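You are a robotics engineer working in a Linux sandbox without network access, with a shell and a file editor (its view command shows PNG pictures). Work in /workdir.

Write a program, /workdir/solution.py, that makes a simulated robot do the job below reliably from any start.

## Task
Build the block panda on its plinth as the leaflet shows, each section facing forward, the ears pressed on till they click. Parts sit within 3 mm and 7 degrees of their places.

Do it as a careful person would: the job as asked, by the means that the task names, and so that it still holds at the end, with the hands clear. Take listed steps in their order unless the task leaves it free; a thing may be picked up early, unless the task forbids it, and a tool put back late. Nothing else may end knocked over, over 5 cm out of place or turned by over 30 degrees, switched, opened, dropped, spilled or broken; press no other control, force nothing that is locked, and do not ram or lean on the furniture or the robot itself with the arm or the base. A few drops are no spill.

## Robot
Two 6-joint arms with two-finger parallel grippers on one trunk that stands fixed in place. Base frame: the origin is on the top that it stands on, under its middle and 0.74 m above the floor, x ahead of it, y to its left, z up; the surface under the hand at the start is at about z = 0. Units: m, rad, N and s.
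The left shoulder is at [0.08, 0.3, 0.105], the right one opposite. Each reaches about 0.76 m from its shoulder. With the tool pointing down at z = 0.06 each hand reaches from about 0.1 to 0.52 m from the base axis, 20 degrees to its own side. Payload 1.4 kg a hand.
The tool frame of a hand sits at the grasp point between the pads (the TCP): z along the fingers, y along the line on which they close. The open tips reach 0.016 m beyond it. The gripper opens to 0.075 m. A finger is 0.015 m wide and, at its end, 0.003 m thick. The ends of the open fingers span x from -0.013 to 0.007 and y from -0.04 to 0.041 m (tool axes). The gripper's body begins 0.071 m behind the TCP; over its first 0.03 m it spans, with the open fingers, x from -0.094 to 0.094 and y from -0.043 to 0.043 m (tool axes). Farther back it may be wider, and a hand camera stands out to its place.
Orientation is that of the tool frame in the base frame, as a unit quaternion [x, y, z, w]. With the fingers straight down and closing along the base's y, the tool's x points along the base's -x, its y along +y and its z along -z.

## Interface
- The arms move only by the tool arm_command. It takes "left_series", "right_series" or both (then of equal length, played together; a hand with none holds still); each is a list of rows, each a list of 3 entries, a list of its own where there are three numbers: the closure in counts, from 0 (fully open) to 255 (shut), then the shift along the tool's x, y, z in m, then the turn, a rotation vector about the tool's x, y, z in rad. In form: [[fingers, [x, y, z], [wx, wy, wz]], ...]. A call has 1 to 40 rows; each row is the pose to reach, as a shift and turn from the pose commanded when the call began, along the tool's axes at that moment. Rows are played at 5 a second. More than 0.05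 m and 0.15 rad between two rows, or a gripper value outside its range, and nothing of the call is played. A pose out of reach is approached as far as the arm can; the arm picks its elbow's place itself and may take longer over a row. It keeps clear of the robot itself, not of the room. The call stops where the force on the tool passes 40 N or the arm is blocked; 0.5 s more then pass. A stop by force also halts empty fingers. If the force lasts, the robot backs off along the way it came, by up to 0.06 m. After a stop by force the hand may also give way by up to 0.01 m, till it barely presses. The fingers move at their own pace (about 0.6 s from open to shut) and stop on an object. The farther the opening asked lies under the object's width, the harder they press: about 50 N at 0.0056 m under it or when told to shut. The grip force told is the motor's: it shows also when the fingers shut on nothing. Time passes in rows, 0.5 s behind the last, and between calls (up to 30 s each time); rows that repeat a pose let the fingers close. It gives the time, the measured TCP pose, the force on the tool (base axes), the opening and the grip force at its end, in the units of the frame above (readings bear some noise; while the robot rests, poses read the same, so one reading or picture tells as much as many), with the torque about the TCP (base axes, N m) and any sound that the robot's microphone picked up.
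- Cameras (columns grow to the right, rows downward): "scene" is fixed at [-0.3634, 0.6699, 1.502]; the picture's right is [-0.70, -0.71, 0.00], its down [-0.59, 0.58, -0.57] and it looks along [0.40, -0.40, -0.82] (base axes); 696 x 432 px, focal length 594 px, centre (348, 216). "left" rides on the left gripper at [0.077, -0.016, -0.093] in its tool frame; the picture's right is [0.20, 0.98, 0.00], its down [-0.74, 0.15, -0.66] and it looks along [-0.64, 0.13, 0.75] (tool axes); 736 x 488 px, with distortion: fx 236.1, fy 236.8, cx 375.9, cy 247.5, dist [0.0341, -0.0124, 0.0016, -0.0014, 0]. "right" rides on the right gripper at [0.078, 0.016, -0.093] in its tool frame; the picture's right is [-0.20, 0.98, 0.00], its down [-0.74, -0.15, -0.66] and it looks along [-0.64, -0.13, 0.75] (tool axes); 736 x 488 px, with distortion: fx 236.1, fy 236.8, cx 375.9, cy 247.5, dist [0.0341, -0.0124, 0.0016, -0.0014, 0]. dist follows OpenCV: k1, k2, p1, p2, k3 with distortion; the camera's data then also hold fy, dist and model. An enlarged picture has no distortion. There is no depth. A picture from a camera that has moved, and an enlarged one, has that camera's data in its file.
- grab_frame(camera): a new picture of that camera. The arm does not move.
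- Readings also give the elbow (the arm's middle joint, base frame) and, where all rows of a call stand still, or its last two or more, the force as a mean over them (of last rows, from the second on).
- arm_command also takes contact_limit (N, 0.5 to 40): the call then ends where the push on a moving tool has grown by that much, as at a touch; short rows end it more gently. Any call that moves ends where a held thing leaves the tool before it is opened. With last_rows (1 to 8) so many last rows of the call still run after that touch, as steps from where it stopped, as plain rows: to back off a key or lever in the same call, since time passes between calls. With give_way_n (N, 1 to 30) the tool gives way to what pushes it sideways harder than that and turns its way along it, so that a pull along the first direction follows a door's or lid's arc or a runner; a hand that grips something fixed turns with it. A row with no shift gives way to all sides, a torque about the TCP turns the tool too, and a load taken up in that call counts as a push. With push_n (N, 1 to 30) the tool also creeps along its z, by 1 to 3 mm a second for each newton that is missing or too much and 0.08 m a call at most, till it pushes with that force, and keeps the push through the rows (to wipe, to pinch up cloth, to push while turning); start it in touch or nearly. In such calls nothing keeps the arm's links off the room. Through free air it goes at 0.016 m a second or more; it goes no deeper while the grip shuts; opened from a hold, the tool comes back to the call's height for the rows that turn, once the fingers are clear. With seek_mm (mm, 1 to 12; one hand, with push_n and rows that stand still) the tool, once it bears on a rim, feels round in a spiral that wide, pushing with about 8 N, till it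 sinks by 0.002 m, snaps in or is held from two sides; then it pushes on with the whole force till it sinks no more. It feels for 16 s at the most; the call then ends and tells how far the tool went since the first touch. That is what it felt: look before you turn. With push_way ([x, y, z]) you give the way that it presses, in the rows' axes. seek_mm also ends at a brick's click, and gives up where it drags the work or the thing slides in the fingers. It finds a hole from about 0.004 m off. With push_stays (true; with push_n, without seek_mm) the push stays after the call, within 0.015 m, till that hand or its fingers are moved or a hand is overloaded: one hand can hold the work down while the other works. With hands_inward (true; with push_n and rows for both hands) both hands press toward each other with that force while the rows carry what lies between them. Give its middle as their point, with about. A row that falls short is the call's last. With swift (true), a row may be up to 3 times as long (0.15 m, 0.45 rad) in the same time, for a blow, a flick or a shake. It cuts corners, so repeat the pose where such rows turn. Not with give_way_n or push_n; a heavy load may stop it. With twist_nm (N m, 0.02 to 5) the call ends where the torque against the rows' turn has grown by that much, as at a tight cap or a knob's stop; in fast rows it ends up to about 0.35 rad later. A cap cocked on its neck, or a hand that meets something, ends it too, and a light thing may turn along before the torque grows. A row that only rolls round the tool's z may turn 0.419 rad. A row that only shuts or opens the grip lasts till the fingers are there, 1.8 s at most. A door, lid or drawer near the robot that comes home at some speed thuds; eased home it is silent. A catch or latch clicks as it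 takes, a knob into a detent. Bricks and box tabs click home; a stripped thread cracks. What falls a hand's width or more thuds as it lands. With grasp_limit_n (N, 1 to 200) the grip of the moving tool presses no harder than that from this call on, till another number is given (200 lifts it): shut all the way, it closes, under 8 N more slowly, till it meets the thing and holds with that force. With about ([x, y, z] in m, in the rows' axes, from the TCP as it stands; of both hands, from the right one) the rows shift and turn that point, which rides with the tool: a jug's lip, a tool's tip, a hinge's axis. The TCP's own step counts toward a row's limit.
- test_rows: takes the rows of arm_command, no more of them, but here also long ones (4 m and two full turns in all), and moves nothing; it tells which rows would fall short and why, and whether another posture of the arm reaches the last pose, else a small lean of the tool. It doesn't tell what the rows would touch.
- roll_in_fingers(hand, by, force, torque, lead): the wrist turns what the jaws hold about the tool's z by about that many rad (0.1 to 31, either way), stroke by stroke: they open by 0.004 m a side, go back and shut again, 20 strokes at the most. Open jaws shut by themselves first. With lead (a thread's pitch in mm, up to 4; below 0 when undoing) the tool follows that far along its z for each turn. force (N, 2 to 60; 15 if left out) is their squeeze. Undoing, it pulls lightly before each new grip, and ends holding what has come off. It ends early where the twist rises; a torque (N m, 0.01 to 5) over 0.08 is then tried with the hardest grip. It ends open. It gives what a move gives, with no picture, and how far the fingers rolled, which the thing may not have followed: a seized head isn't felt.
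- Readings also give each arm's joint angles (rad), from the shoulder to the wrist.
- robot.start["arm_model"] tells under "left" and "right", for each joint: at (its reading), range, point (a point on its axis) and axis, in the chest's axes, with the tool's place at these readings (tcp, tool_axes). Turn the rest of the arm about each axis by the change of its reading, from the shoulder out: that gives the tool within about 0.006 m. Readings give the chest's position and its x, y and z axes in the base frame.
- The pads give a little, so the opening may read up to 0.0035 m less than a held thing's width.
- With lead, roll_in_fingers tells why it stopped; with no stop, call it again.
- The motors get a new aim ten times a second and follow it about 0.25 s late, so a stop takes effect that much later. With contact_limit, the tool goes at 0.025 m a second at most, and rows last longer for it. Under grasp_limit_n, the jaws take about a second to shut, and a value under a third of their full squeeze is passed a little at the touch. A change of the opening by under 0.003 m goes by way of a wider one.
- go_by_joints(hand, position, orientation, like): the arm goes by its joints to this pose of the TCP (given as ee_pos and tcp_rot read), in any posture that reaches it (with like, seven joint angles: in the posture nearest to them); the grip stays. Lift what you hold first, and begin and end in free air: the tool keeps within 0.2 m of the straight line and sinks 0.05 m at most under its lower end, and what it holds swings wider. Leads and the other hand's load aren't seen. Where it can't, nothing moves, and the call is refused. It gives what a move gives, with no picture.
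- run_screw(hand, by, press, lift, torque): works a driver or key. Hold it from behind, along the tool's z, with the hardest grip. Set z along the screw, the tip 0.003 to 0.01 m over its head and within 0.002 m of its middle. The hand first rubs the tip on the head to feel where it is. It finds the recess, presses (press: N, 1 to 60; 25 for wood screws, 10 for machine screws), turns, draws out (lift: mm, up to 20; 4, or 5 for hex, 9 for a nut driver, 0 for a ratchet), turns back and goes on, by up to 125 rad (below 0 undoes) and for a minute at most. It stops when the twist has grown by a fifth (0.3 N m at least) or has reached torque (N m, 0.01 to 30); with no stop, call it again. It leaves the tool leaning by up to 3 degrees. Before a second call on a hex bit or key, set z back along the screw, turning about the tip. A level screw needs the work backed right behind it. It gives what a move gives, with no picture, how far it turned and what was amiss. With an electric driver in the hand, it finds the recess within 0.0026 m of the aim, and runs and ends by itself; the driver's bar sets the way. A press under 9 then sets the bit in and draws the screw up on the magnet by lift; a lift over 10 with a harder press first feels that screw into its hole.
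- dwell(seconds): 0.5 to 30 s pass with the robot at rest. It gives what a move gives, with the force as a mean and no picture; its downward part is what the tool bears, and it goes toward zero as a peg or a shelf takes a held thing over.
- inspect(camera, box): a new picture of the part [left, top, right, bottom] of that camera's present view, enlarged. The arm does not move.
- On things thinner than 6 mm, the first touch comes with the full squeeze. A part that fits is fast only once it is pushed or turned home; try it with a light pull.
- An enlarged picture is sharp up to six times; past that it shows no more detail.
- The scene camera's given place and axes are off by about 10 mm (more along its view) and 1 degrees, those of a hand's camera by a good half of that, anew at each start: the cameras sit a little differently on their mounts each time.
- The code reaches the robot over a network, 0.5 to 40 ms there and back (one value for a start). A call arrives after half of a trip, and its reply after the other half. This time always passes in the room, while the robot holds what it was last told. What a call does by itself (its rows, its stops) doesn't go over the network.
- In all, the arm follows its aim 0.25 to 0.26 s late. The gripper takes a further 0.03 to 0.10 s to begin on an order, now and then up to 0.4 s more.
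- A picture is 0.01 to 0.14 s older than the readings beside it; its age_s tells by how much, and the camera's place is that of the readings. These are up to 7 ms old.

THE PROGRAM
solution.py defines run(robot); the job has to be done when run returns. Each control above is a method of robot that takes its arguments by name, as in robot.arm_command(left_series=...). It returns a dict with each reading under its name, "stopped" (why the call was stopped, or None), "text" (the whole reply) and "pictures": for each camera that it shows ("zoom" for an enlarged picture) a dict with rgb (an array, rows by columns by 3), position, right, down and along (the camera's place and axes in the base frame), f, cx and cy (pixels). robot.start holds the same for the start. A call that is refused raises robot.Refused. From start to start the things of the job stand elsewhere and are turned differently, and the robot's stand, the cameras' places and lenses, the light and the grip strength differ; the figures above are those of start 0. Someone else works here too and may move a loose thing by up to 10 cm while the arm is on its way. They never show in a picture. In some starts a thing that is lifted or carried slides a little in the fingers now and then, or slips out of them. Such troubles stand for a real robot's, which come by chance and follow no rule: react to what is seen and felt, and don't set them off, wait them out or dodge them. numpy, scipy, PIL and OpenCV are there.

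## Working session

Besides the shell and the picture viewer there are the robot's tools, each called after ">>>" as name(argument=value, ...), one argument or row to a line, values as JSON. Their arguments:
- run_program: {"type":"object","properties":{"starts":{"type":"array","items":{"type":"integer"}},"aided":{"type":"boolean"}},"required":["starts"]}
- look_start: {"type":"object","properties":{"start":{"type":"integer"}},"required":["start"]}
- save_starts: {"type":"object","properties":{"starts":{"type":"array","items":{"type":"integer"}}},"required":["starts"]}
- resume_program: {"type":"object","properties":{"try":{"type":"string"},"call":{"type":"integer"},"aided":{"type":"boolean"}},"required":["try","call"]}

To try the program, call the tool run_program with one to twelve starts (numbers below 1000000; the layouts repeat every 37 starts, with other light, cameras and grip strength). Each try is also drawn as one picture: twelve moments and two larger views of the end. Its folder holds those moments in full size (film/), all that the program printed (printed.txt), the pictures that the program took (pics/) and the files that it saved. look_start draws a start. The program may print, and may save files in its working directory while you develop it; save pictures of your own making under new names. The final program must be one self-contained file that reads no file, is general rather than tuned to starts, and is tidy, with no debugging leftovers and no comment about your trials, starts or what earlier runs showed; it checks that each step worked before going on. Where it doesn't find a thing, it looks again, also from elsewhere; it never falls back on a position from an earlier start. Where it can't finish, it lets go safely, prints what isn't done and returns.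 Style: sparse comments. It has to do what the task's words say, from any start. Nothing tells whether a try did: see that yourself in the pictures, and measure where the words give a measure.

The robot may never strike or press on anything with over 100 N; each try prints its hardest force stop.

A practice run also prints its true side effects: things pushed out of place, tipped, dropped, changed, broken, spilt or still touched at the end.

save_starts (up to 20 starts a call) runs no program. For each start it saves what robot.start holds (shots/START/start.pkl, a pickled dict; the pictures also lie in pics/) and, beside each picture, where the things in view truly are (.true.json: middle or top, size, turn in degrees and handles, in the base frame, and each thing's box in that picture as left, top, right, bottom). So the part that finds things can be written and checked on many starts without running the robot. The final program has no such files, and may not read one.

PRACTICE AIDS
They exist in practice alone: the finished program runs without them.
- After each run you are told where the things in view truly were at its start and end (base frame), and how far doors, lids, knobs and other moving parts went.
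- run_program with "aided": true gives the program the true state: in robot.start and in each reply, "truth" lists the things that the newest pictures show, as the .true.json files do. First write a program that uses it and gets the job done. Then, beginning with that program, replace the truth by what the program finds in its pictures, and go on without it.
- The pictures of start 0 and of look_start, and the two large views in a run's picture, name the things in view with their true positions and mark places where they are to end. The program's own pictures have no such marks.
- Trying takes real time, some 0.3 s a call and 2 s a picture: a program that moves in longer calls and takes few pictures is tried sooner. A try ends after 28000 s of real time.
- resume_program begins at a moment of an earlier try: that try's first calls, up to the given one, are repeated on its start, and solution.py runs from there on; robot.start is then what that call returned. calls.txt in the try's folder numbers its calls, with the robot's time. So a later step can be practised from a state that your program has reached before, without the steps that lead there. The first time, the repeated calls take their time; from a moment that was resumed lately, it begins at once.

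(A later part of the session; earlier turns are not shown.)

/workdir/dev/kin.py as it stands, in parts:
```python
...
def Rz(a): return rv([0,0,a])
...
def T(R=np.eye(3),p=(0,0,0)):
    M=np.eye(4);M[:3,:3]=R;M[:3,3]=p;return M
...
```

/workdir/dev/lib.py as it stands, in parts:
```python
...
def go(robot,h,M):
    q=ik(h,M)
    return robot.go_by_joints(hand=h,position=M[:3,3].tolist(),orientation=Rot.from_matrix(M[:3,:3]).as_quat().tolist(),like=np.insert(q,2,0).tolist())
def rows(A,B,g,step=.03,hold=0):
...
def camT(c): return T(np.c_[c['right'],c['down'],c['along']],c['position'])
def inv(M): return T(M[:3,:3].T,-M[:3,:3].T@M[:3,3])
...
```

>>> run_program(
  starts=[9,11],
  aided=true,
)

```text
start 9: the program ran to its end; ended at 109 s after 120 calls; force stops 0; side effects: none; picture: runs/005_start9/film.png
truly, at the start (base frame, m): weighted plinth middle [0.381, -0.024, 0.022], turned -89.0 degrees; hip section middle [0.25, 0.13, 0.026], turned -90.0 degrees; belly section middle [0.617, -0.37, 0.02], turned 107.0 degrees; panda arm middle [0.329, 0.117, 0.036], turned -87.0 degrees; panda leg middle [0.44, 0.11, 0.023], turned -90.0 degrees; panda foot middle [0.164, -0.077, 0.012], turned 88.0 degrees; panda arm middle [0.227, -0.082, 0.036], turned 94.0 degrees; panda leg middle [0.152, -0.314, 0.014], turned 120.0 degrees; panda foot middle [0.122, -0.016, 0.012], turned 27.0 degrees; shoulder section middle [0.453, 0.245, 0.026], turned -90.0 degrees; panda scarf middle [0.351, -0.221, 0.023], turned 140.0 degrees; snout section middle [0.35, 0.27, 0.026], turned -90.0 degrees; eye section middle [0.445, -0.36, 0.026], turned -90.0 degrees; head top middle [0.295, -0.337, 0.023], turned 35.0 degrees; panda ear middle [0.231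, 0.265, 0.021], turned -57.0 degrees; panda ear middle [0.211, 0.018, 0.021], turned 43.0 degrees
truly, at the end (base frame, m): weighted plinth middle [0.381, -0.024, 0.022], turned -89.0 degrees; belly section middle [0.617, -0.37, 0.02], turned 107.0 degrees; panda arm middle [0.329, 0.117, 0.036], turned -87.0 degrees; panda leg middle [0.44, 0.11, 0.023], turned -90.0 degrees; panda foot middle [0.164, -0.077, 0.012], turned 88.0 degrees; panda arm middle [0.227, -0.082, 0.036], turned 94.0 degrees; panda leg middle [0.152, -0.314, 0.014], turned 120.0 degrees; panda foot middle [0.122, -0.016, 0.012], turned 27.0 degrees; shoulder section middle [0.453, 0.245, 0.026], turned -90.0 degrees; panda scarf middle [0.351, -0.221, 0.023], turned 140.0 degrees; snout section middle [0.35, 0.27, 0.026], turned -90.0 degrees; eye section middle [0.445, -0.36, 0.026], turned -90.0 degrees; head top middle [0.295, -0.337, 0.023], turned 35.0 degrees; panda ear middle [0.231, 0.265, 0.021], turned -57.0 degrees; panda ear middle [0.211, 0.018, 0.021], turned 43.0 degrees; red t-shirt middle [0.315, 0.649, 0.024], its own corners (two of the hem, then the upper outer ends) [[0.345, 0.656, 0.001], [0.323, 0.668, 0.001], [0.266, 0.625, 0.001], [0.331, 0.729, 0.007]], the middle of its top edge [0.316, 0.588, 0.01], 23% lying open
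/workdir/dev/kin.py:40: RuntimeWarning: invalid value encountered in arccos
  q2=np.arctan2(u,v)-np.arccos((L1*L1+d*d-L2*L2)/(2*L1*d))

start 11: the program ran to its end; ended at 105 s after 116 calls; force stops 0; side effects: none; picture: runs/005_start11/film.png
truly, at the start (base frame, m): weighted plinth middle [0.361, 0.061, 0.022], turned -85.0 degrees; hip section middle [0.072, 0.162, 0.017], turned -122.0 degrees; belly section middle [0.392, -0.152, 0.029], turned 68.0 degrees; panda arm middle [0.076, 0.06, 0.027], turned 158.0 degrees; panda leg middle [0.207, 0.206, 0.023], turned 103.0 degrees; panda foot middle [0.202, 0.073, 0.021], turned 102.0 degrees; panda arm middle [0.09, -0.012, 0.027], turned -52.0 degrees; panda leg middle [0.314, -0.12, 0.023], turned -153.0 degrees; panda foot middle [0.069, -0.09, 0.012], turned 168.0 degrees; shoulder section middle [0.403, 0.345, 0.026], turned -90.0 degrees; panda scarf middle [0.195, -0.26, 0.023], turned -90.0 degrees; snout section middle [0.278, 0.385, 0.026], turned -30.0 degrees; eye section middle [0.395, -0.26, 0.026], turned -90.0 degrees; head top middle [0.314, -0.283, 0.023], turned 75.0 degrees; panda ear middle [0.198, 0.493, 0.012], turned 24.0 degrees; panda ear middle [0.487, -0.23, 0.012], turned 126.0 degrees
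truly, at the end (base frame, m): weighted plinth middle [0.361, 0.061, 0.022], turned -85.0 degrees; hip section middle [0.072, 0.162, 0.017], turned -122.0 degrees; belly section middle [0.392, -0.152, 0.029], turned 68.0 degrees; panda arm middle [0.076, 0.06, 0.027], turned 158.0 degrees; panda leg middle [0.207, 0.206, 0.023], turned 103.0 degrees; panda foot middle [0.202, 0.073, 0.021], turned 102.0 degrees; panda arm middle [0.09, -0.012, 0.027], turned -52.0 degrees; panda leg middle [0.314, -0.12, 0.023], turned -153.0 degrees; panda foot middle [0.069, -0.09, 0.012], turned 168.0 degrees; shoulder section middle [0.403, 0.345, 0.026], turned -90.0 degrees; panda scarf middle [0.195, -0.26, 0.023], turned -90.0 degrees; snout section middle [0.278, 0.385, 0.026], turned -30.0 degrees; eye section middle [0.395, -0.26, 0.026], turned -90.0 degrees; head top middle [0.314, -0.283, 0.023], turned 75.0 degrees; panda ear middle [0.198, 0.493, 0.012], turned 24.0 degrees; panda ear middle [0.487, -0.23, 0.012], turned 126.0 degrees
/workdir/dev/kin.py:40: RuntimeWarning: invalid value encountered in arccos
  q2=np.arctan2(u,v)-np.arccos((L1*L1+d*d-L2*L2)/(2*L1*d))
```

```bash
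cd /workdir; cat > dev/show.py <<'E'
import sys;sys.path.insert(0,'/workdir/dev')
from lib import *
V=[v for s in (9,11) for v in pickle.load(open(f'/workdir/runs/005_start{s}/views.pkl','rb'))]
def upright(v,gam=1):
    c=v['pic'];im=c['rgb'];P=np.array(v['truth']['centre']);Rp=Rz(np.radians(v['truth']['yaw']))
    d=P-c['position'];r=np.linalg.norm(d);d/=r
    up=Rp[:,1] if v['view']=='top' else np.array([0,0,1.])
    x=np.cross(d,up);x/=np.linalg.norm(x);y=np.cross(d,x)
    f=r*480/(max(v['truth']['size'])*1.15+.02)
    K2=np.array([[f,0,240],[0,f,240],[0,0,1]]);K=np.array([[c['f'],0,c['cx']],[0,c['f'],c['cy']],[0,0,1]])
    H=K2@np.c_[x,y,d].T@camT(c)[:3,:3]@np.linalg.inv(K)
    o=cv2.warpPerspective(im,H,(480,480),flags=cv2.INTER_CUBIC)
    o=((o/255.)**gam*255).astype(np.uint8)
    cv2.putText(o,v['name']+' '+v['view'],(5,20),0,.6,(255,0,255),2);return o
def sheet(ims,n=4,path='/workdir/m.png'):
    ims=ims+[ims[0]*0]*(-len(ims)%n)
    cv2.imwrite(path,np.vstack([np.hstack(ims[i:i+n]) for i in range(0,len(ims),n)])[...,::-1])
if __name__=='__main__':
    sheet([upright(v,float(sys.argv[2])) for n in sys.argv[1].split(',') for v in V if n in v['name']][:int(sys.argv[3])])
E
python3 dev/show.py hip,belly 1 16
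```

```text
(no output)
```

View /workdir/m.png

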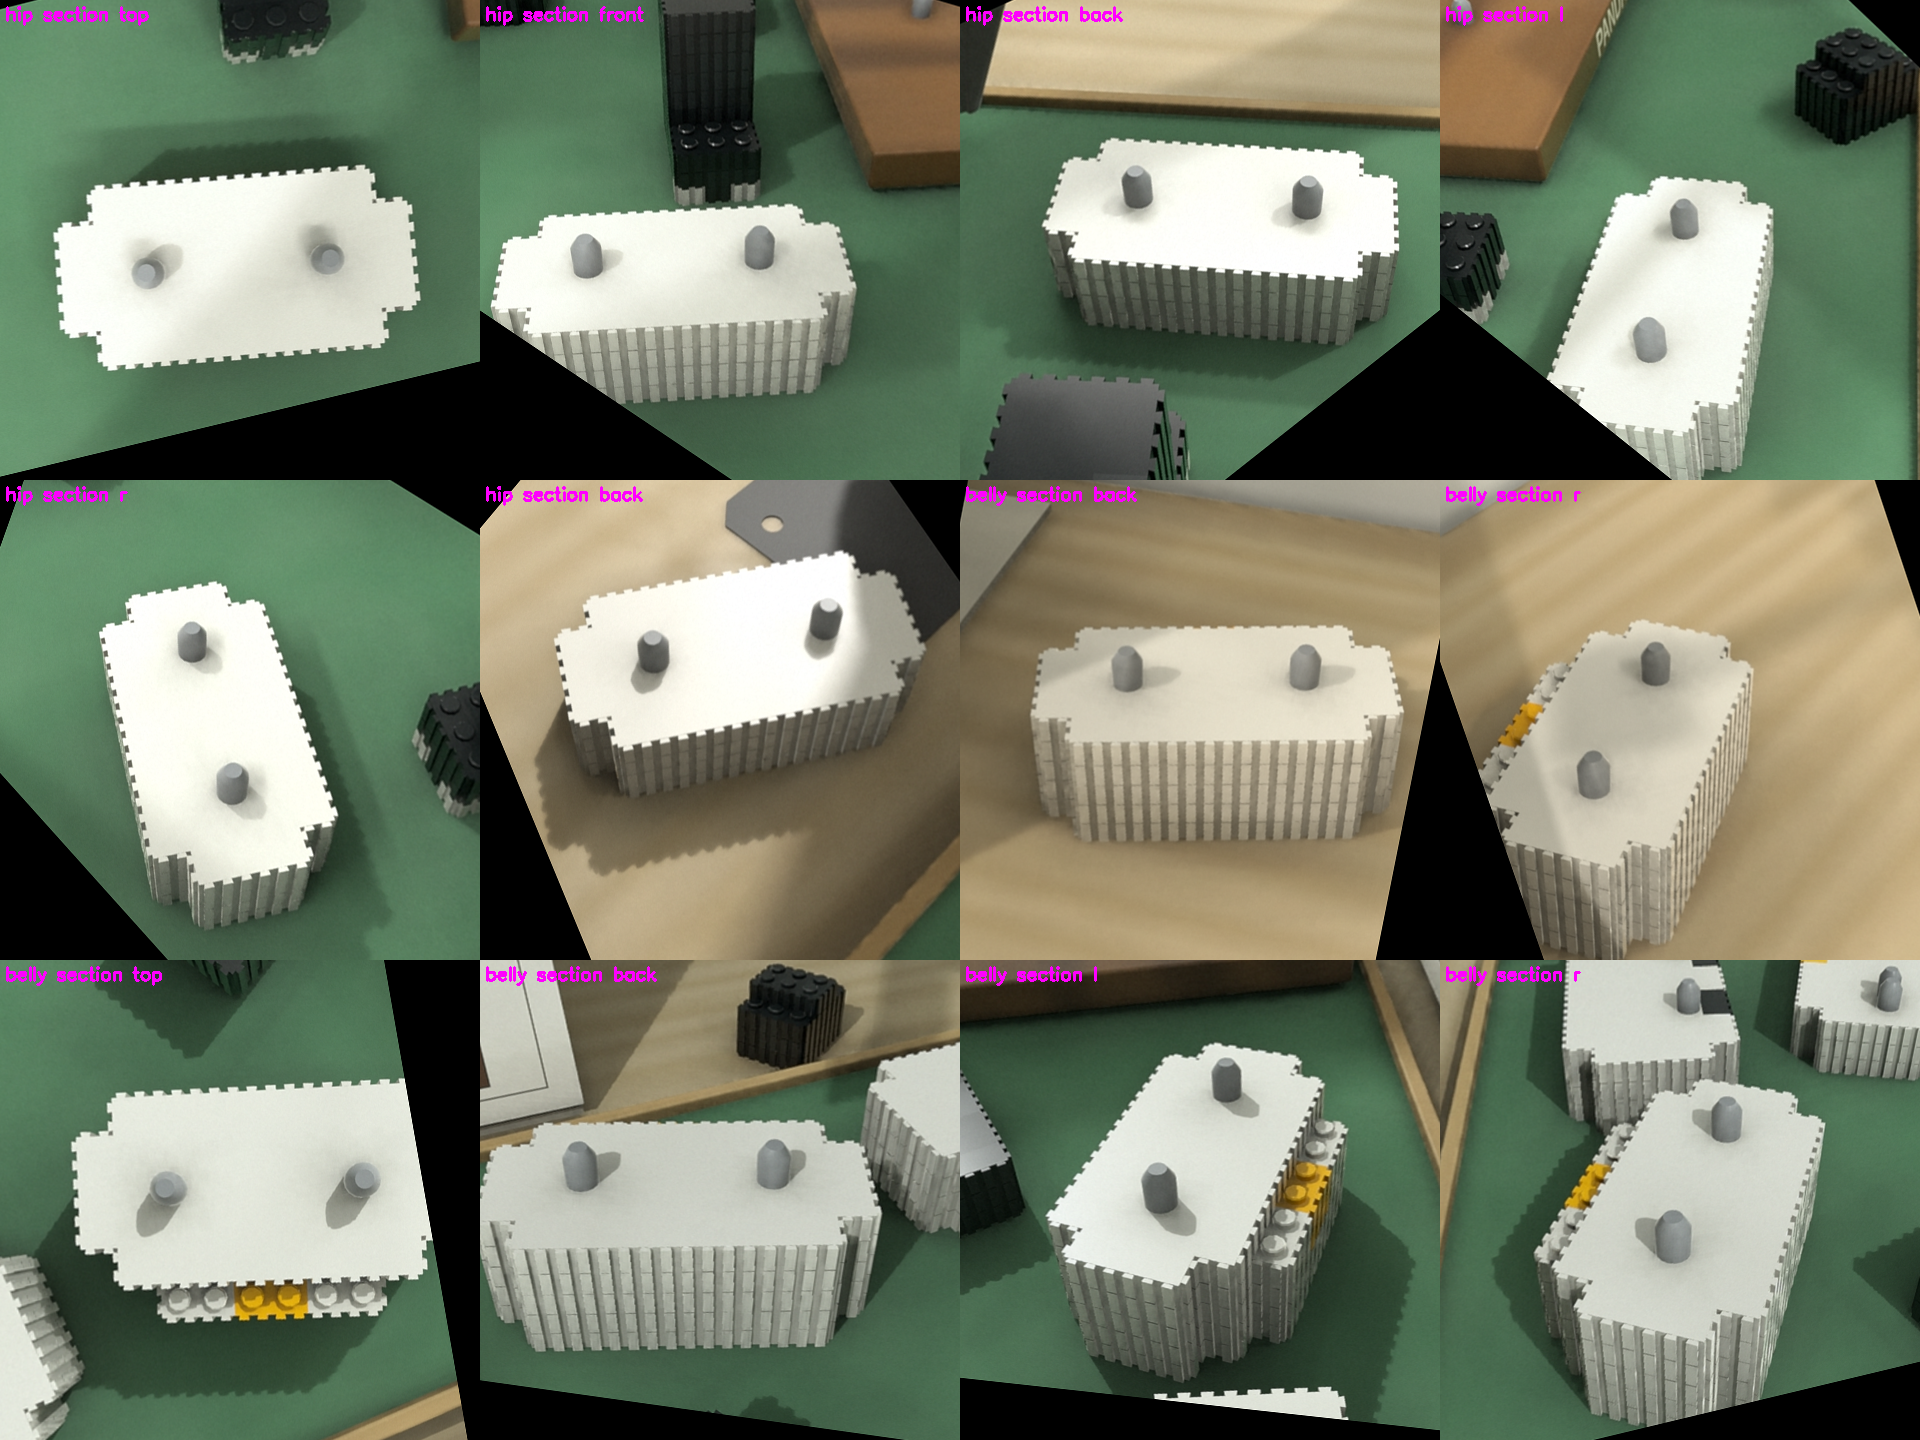

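```bash
cd /workdir; python3 dev/show.py shoulder,scarf 0.6 16; cp m.png m1.png; python3 dev/show.py snout,eye 0.9 16; cp m.png m2.png
```

```text
(no output)
```

View /workdir/m1.png

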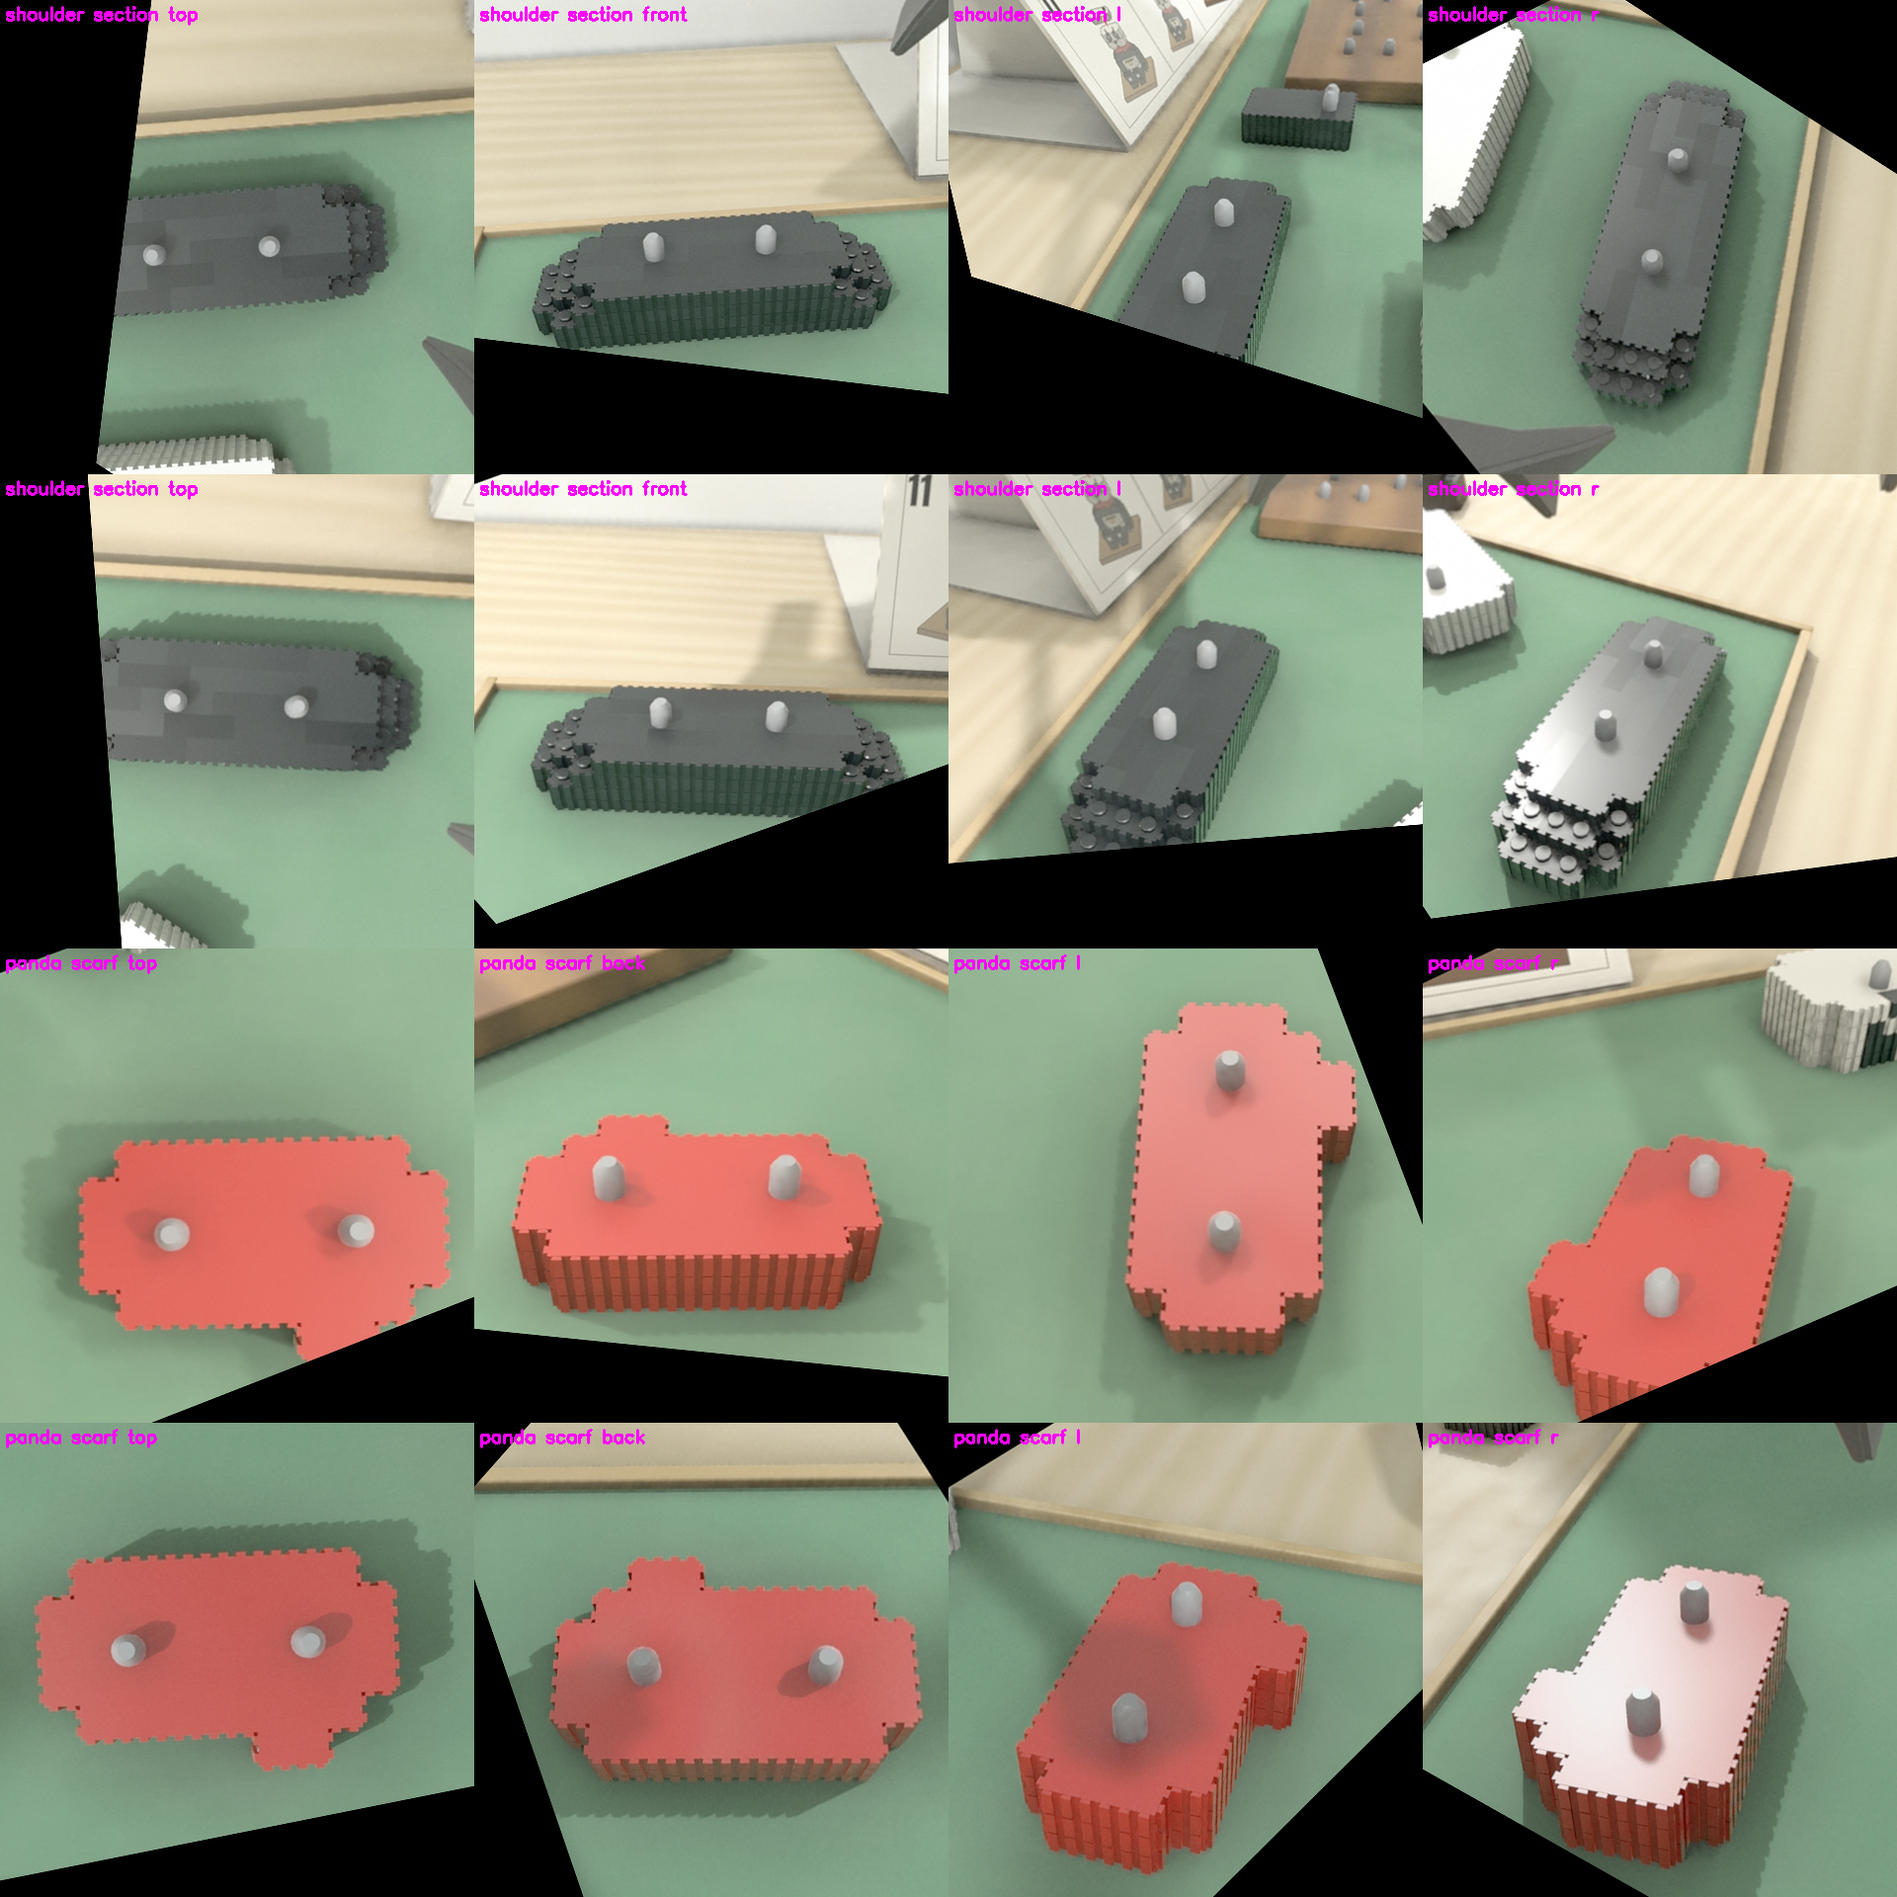

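View /workdir/m2.png

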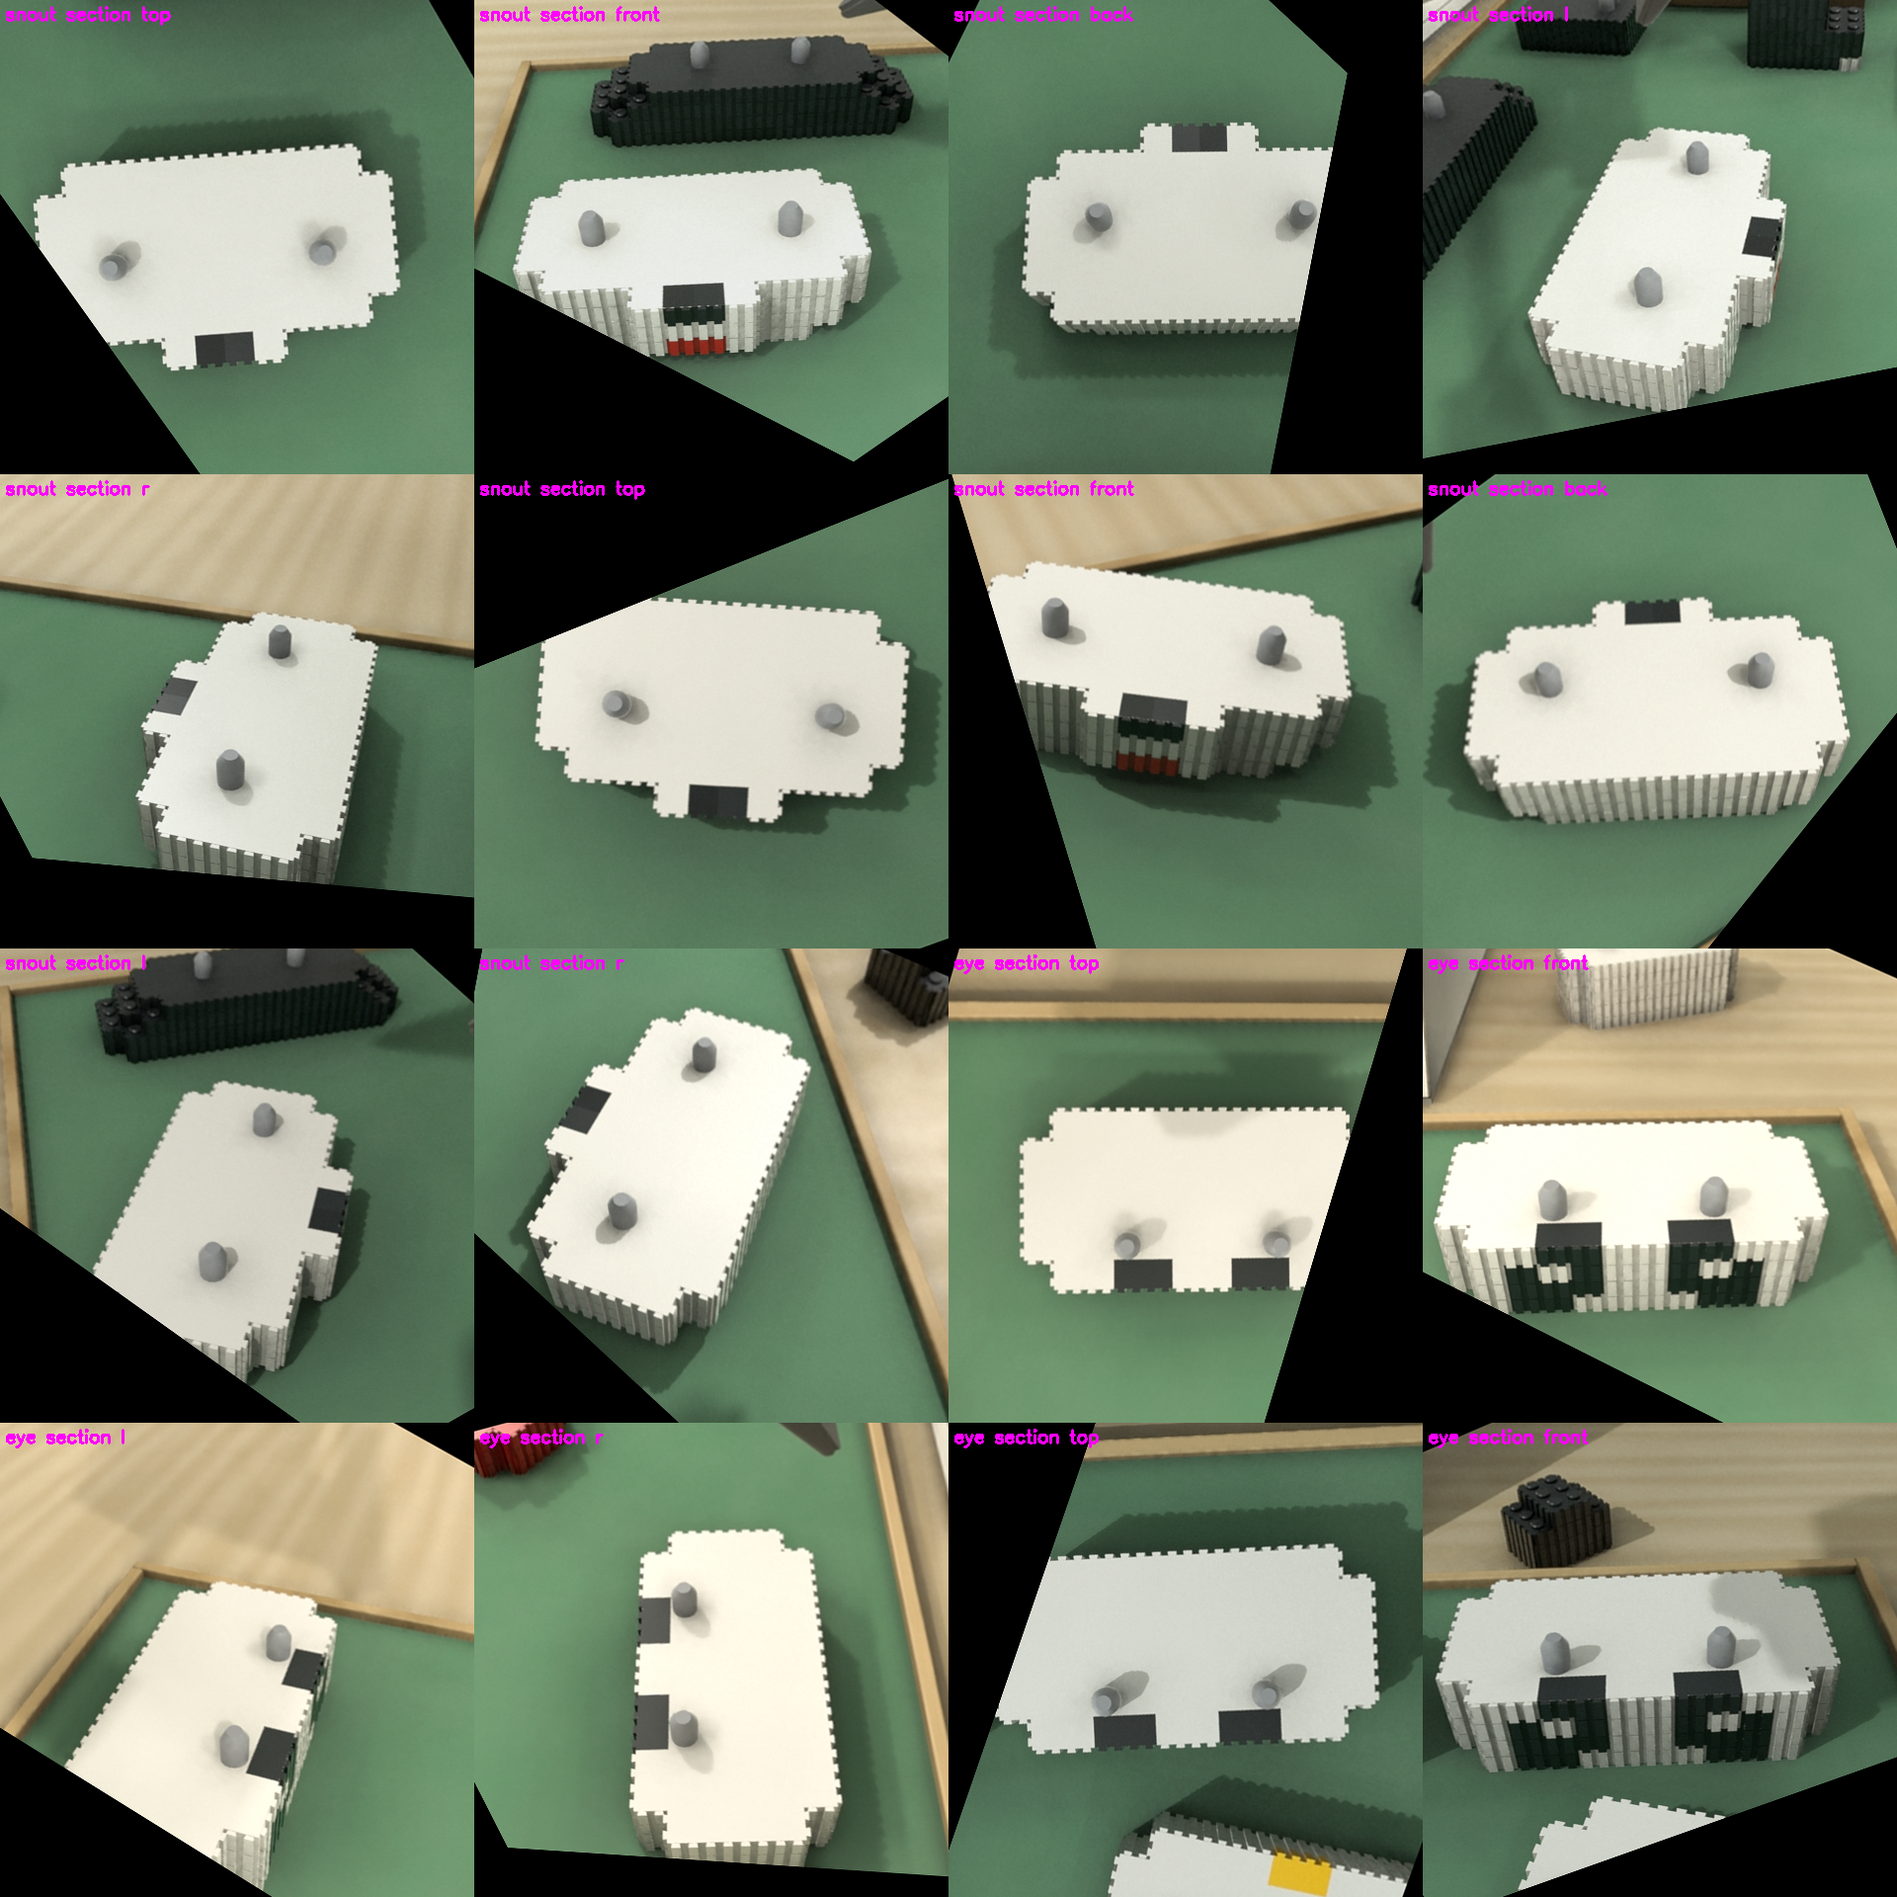

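```bash
cd /workdir; python3 - <<'E'
import sys;sys.path.insert(0,'/workdir/dev')
from show import *
def pick(n,k,g): 
    L=[v for v in V if n in v['name']]
    return [cv2.resize(upright(v,g),(380,380),interpolation=cv2.INTER_AREA) for v in L[:k]]
sheet(pick('head',8,.9)+pick('plinth',2,.9)+pick('ear',10,.5),5,'m1.png')
sheet(pick('foot',7,.5)+pick('arm',8,.5)+pick('leg',5,.5),5,'m2.png')
E
```

```text
(no output)
```

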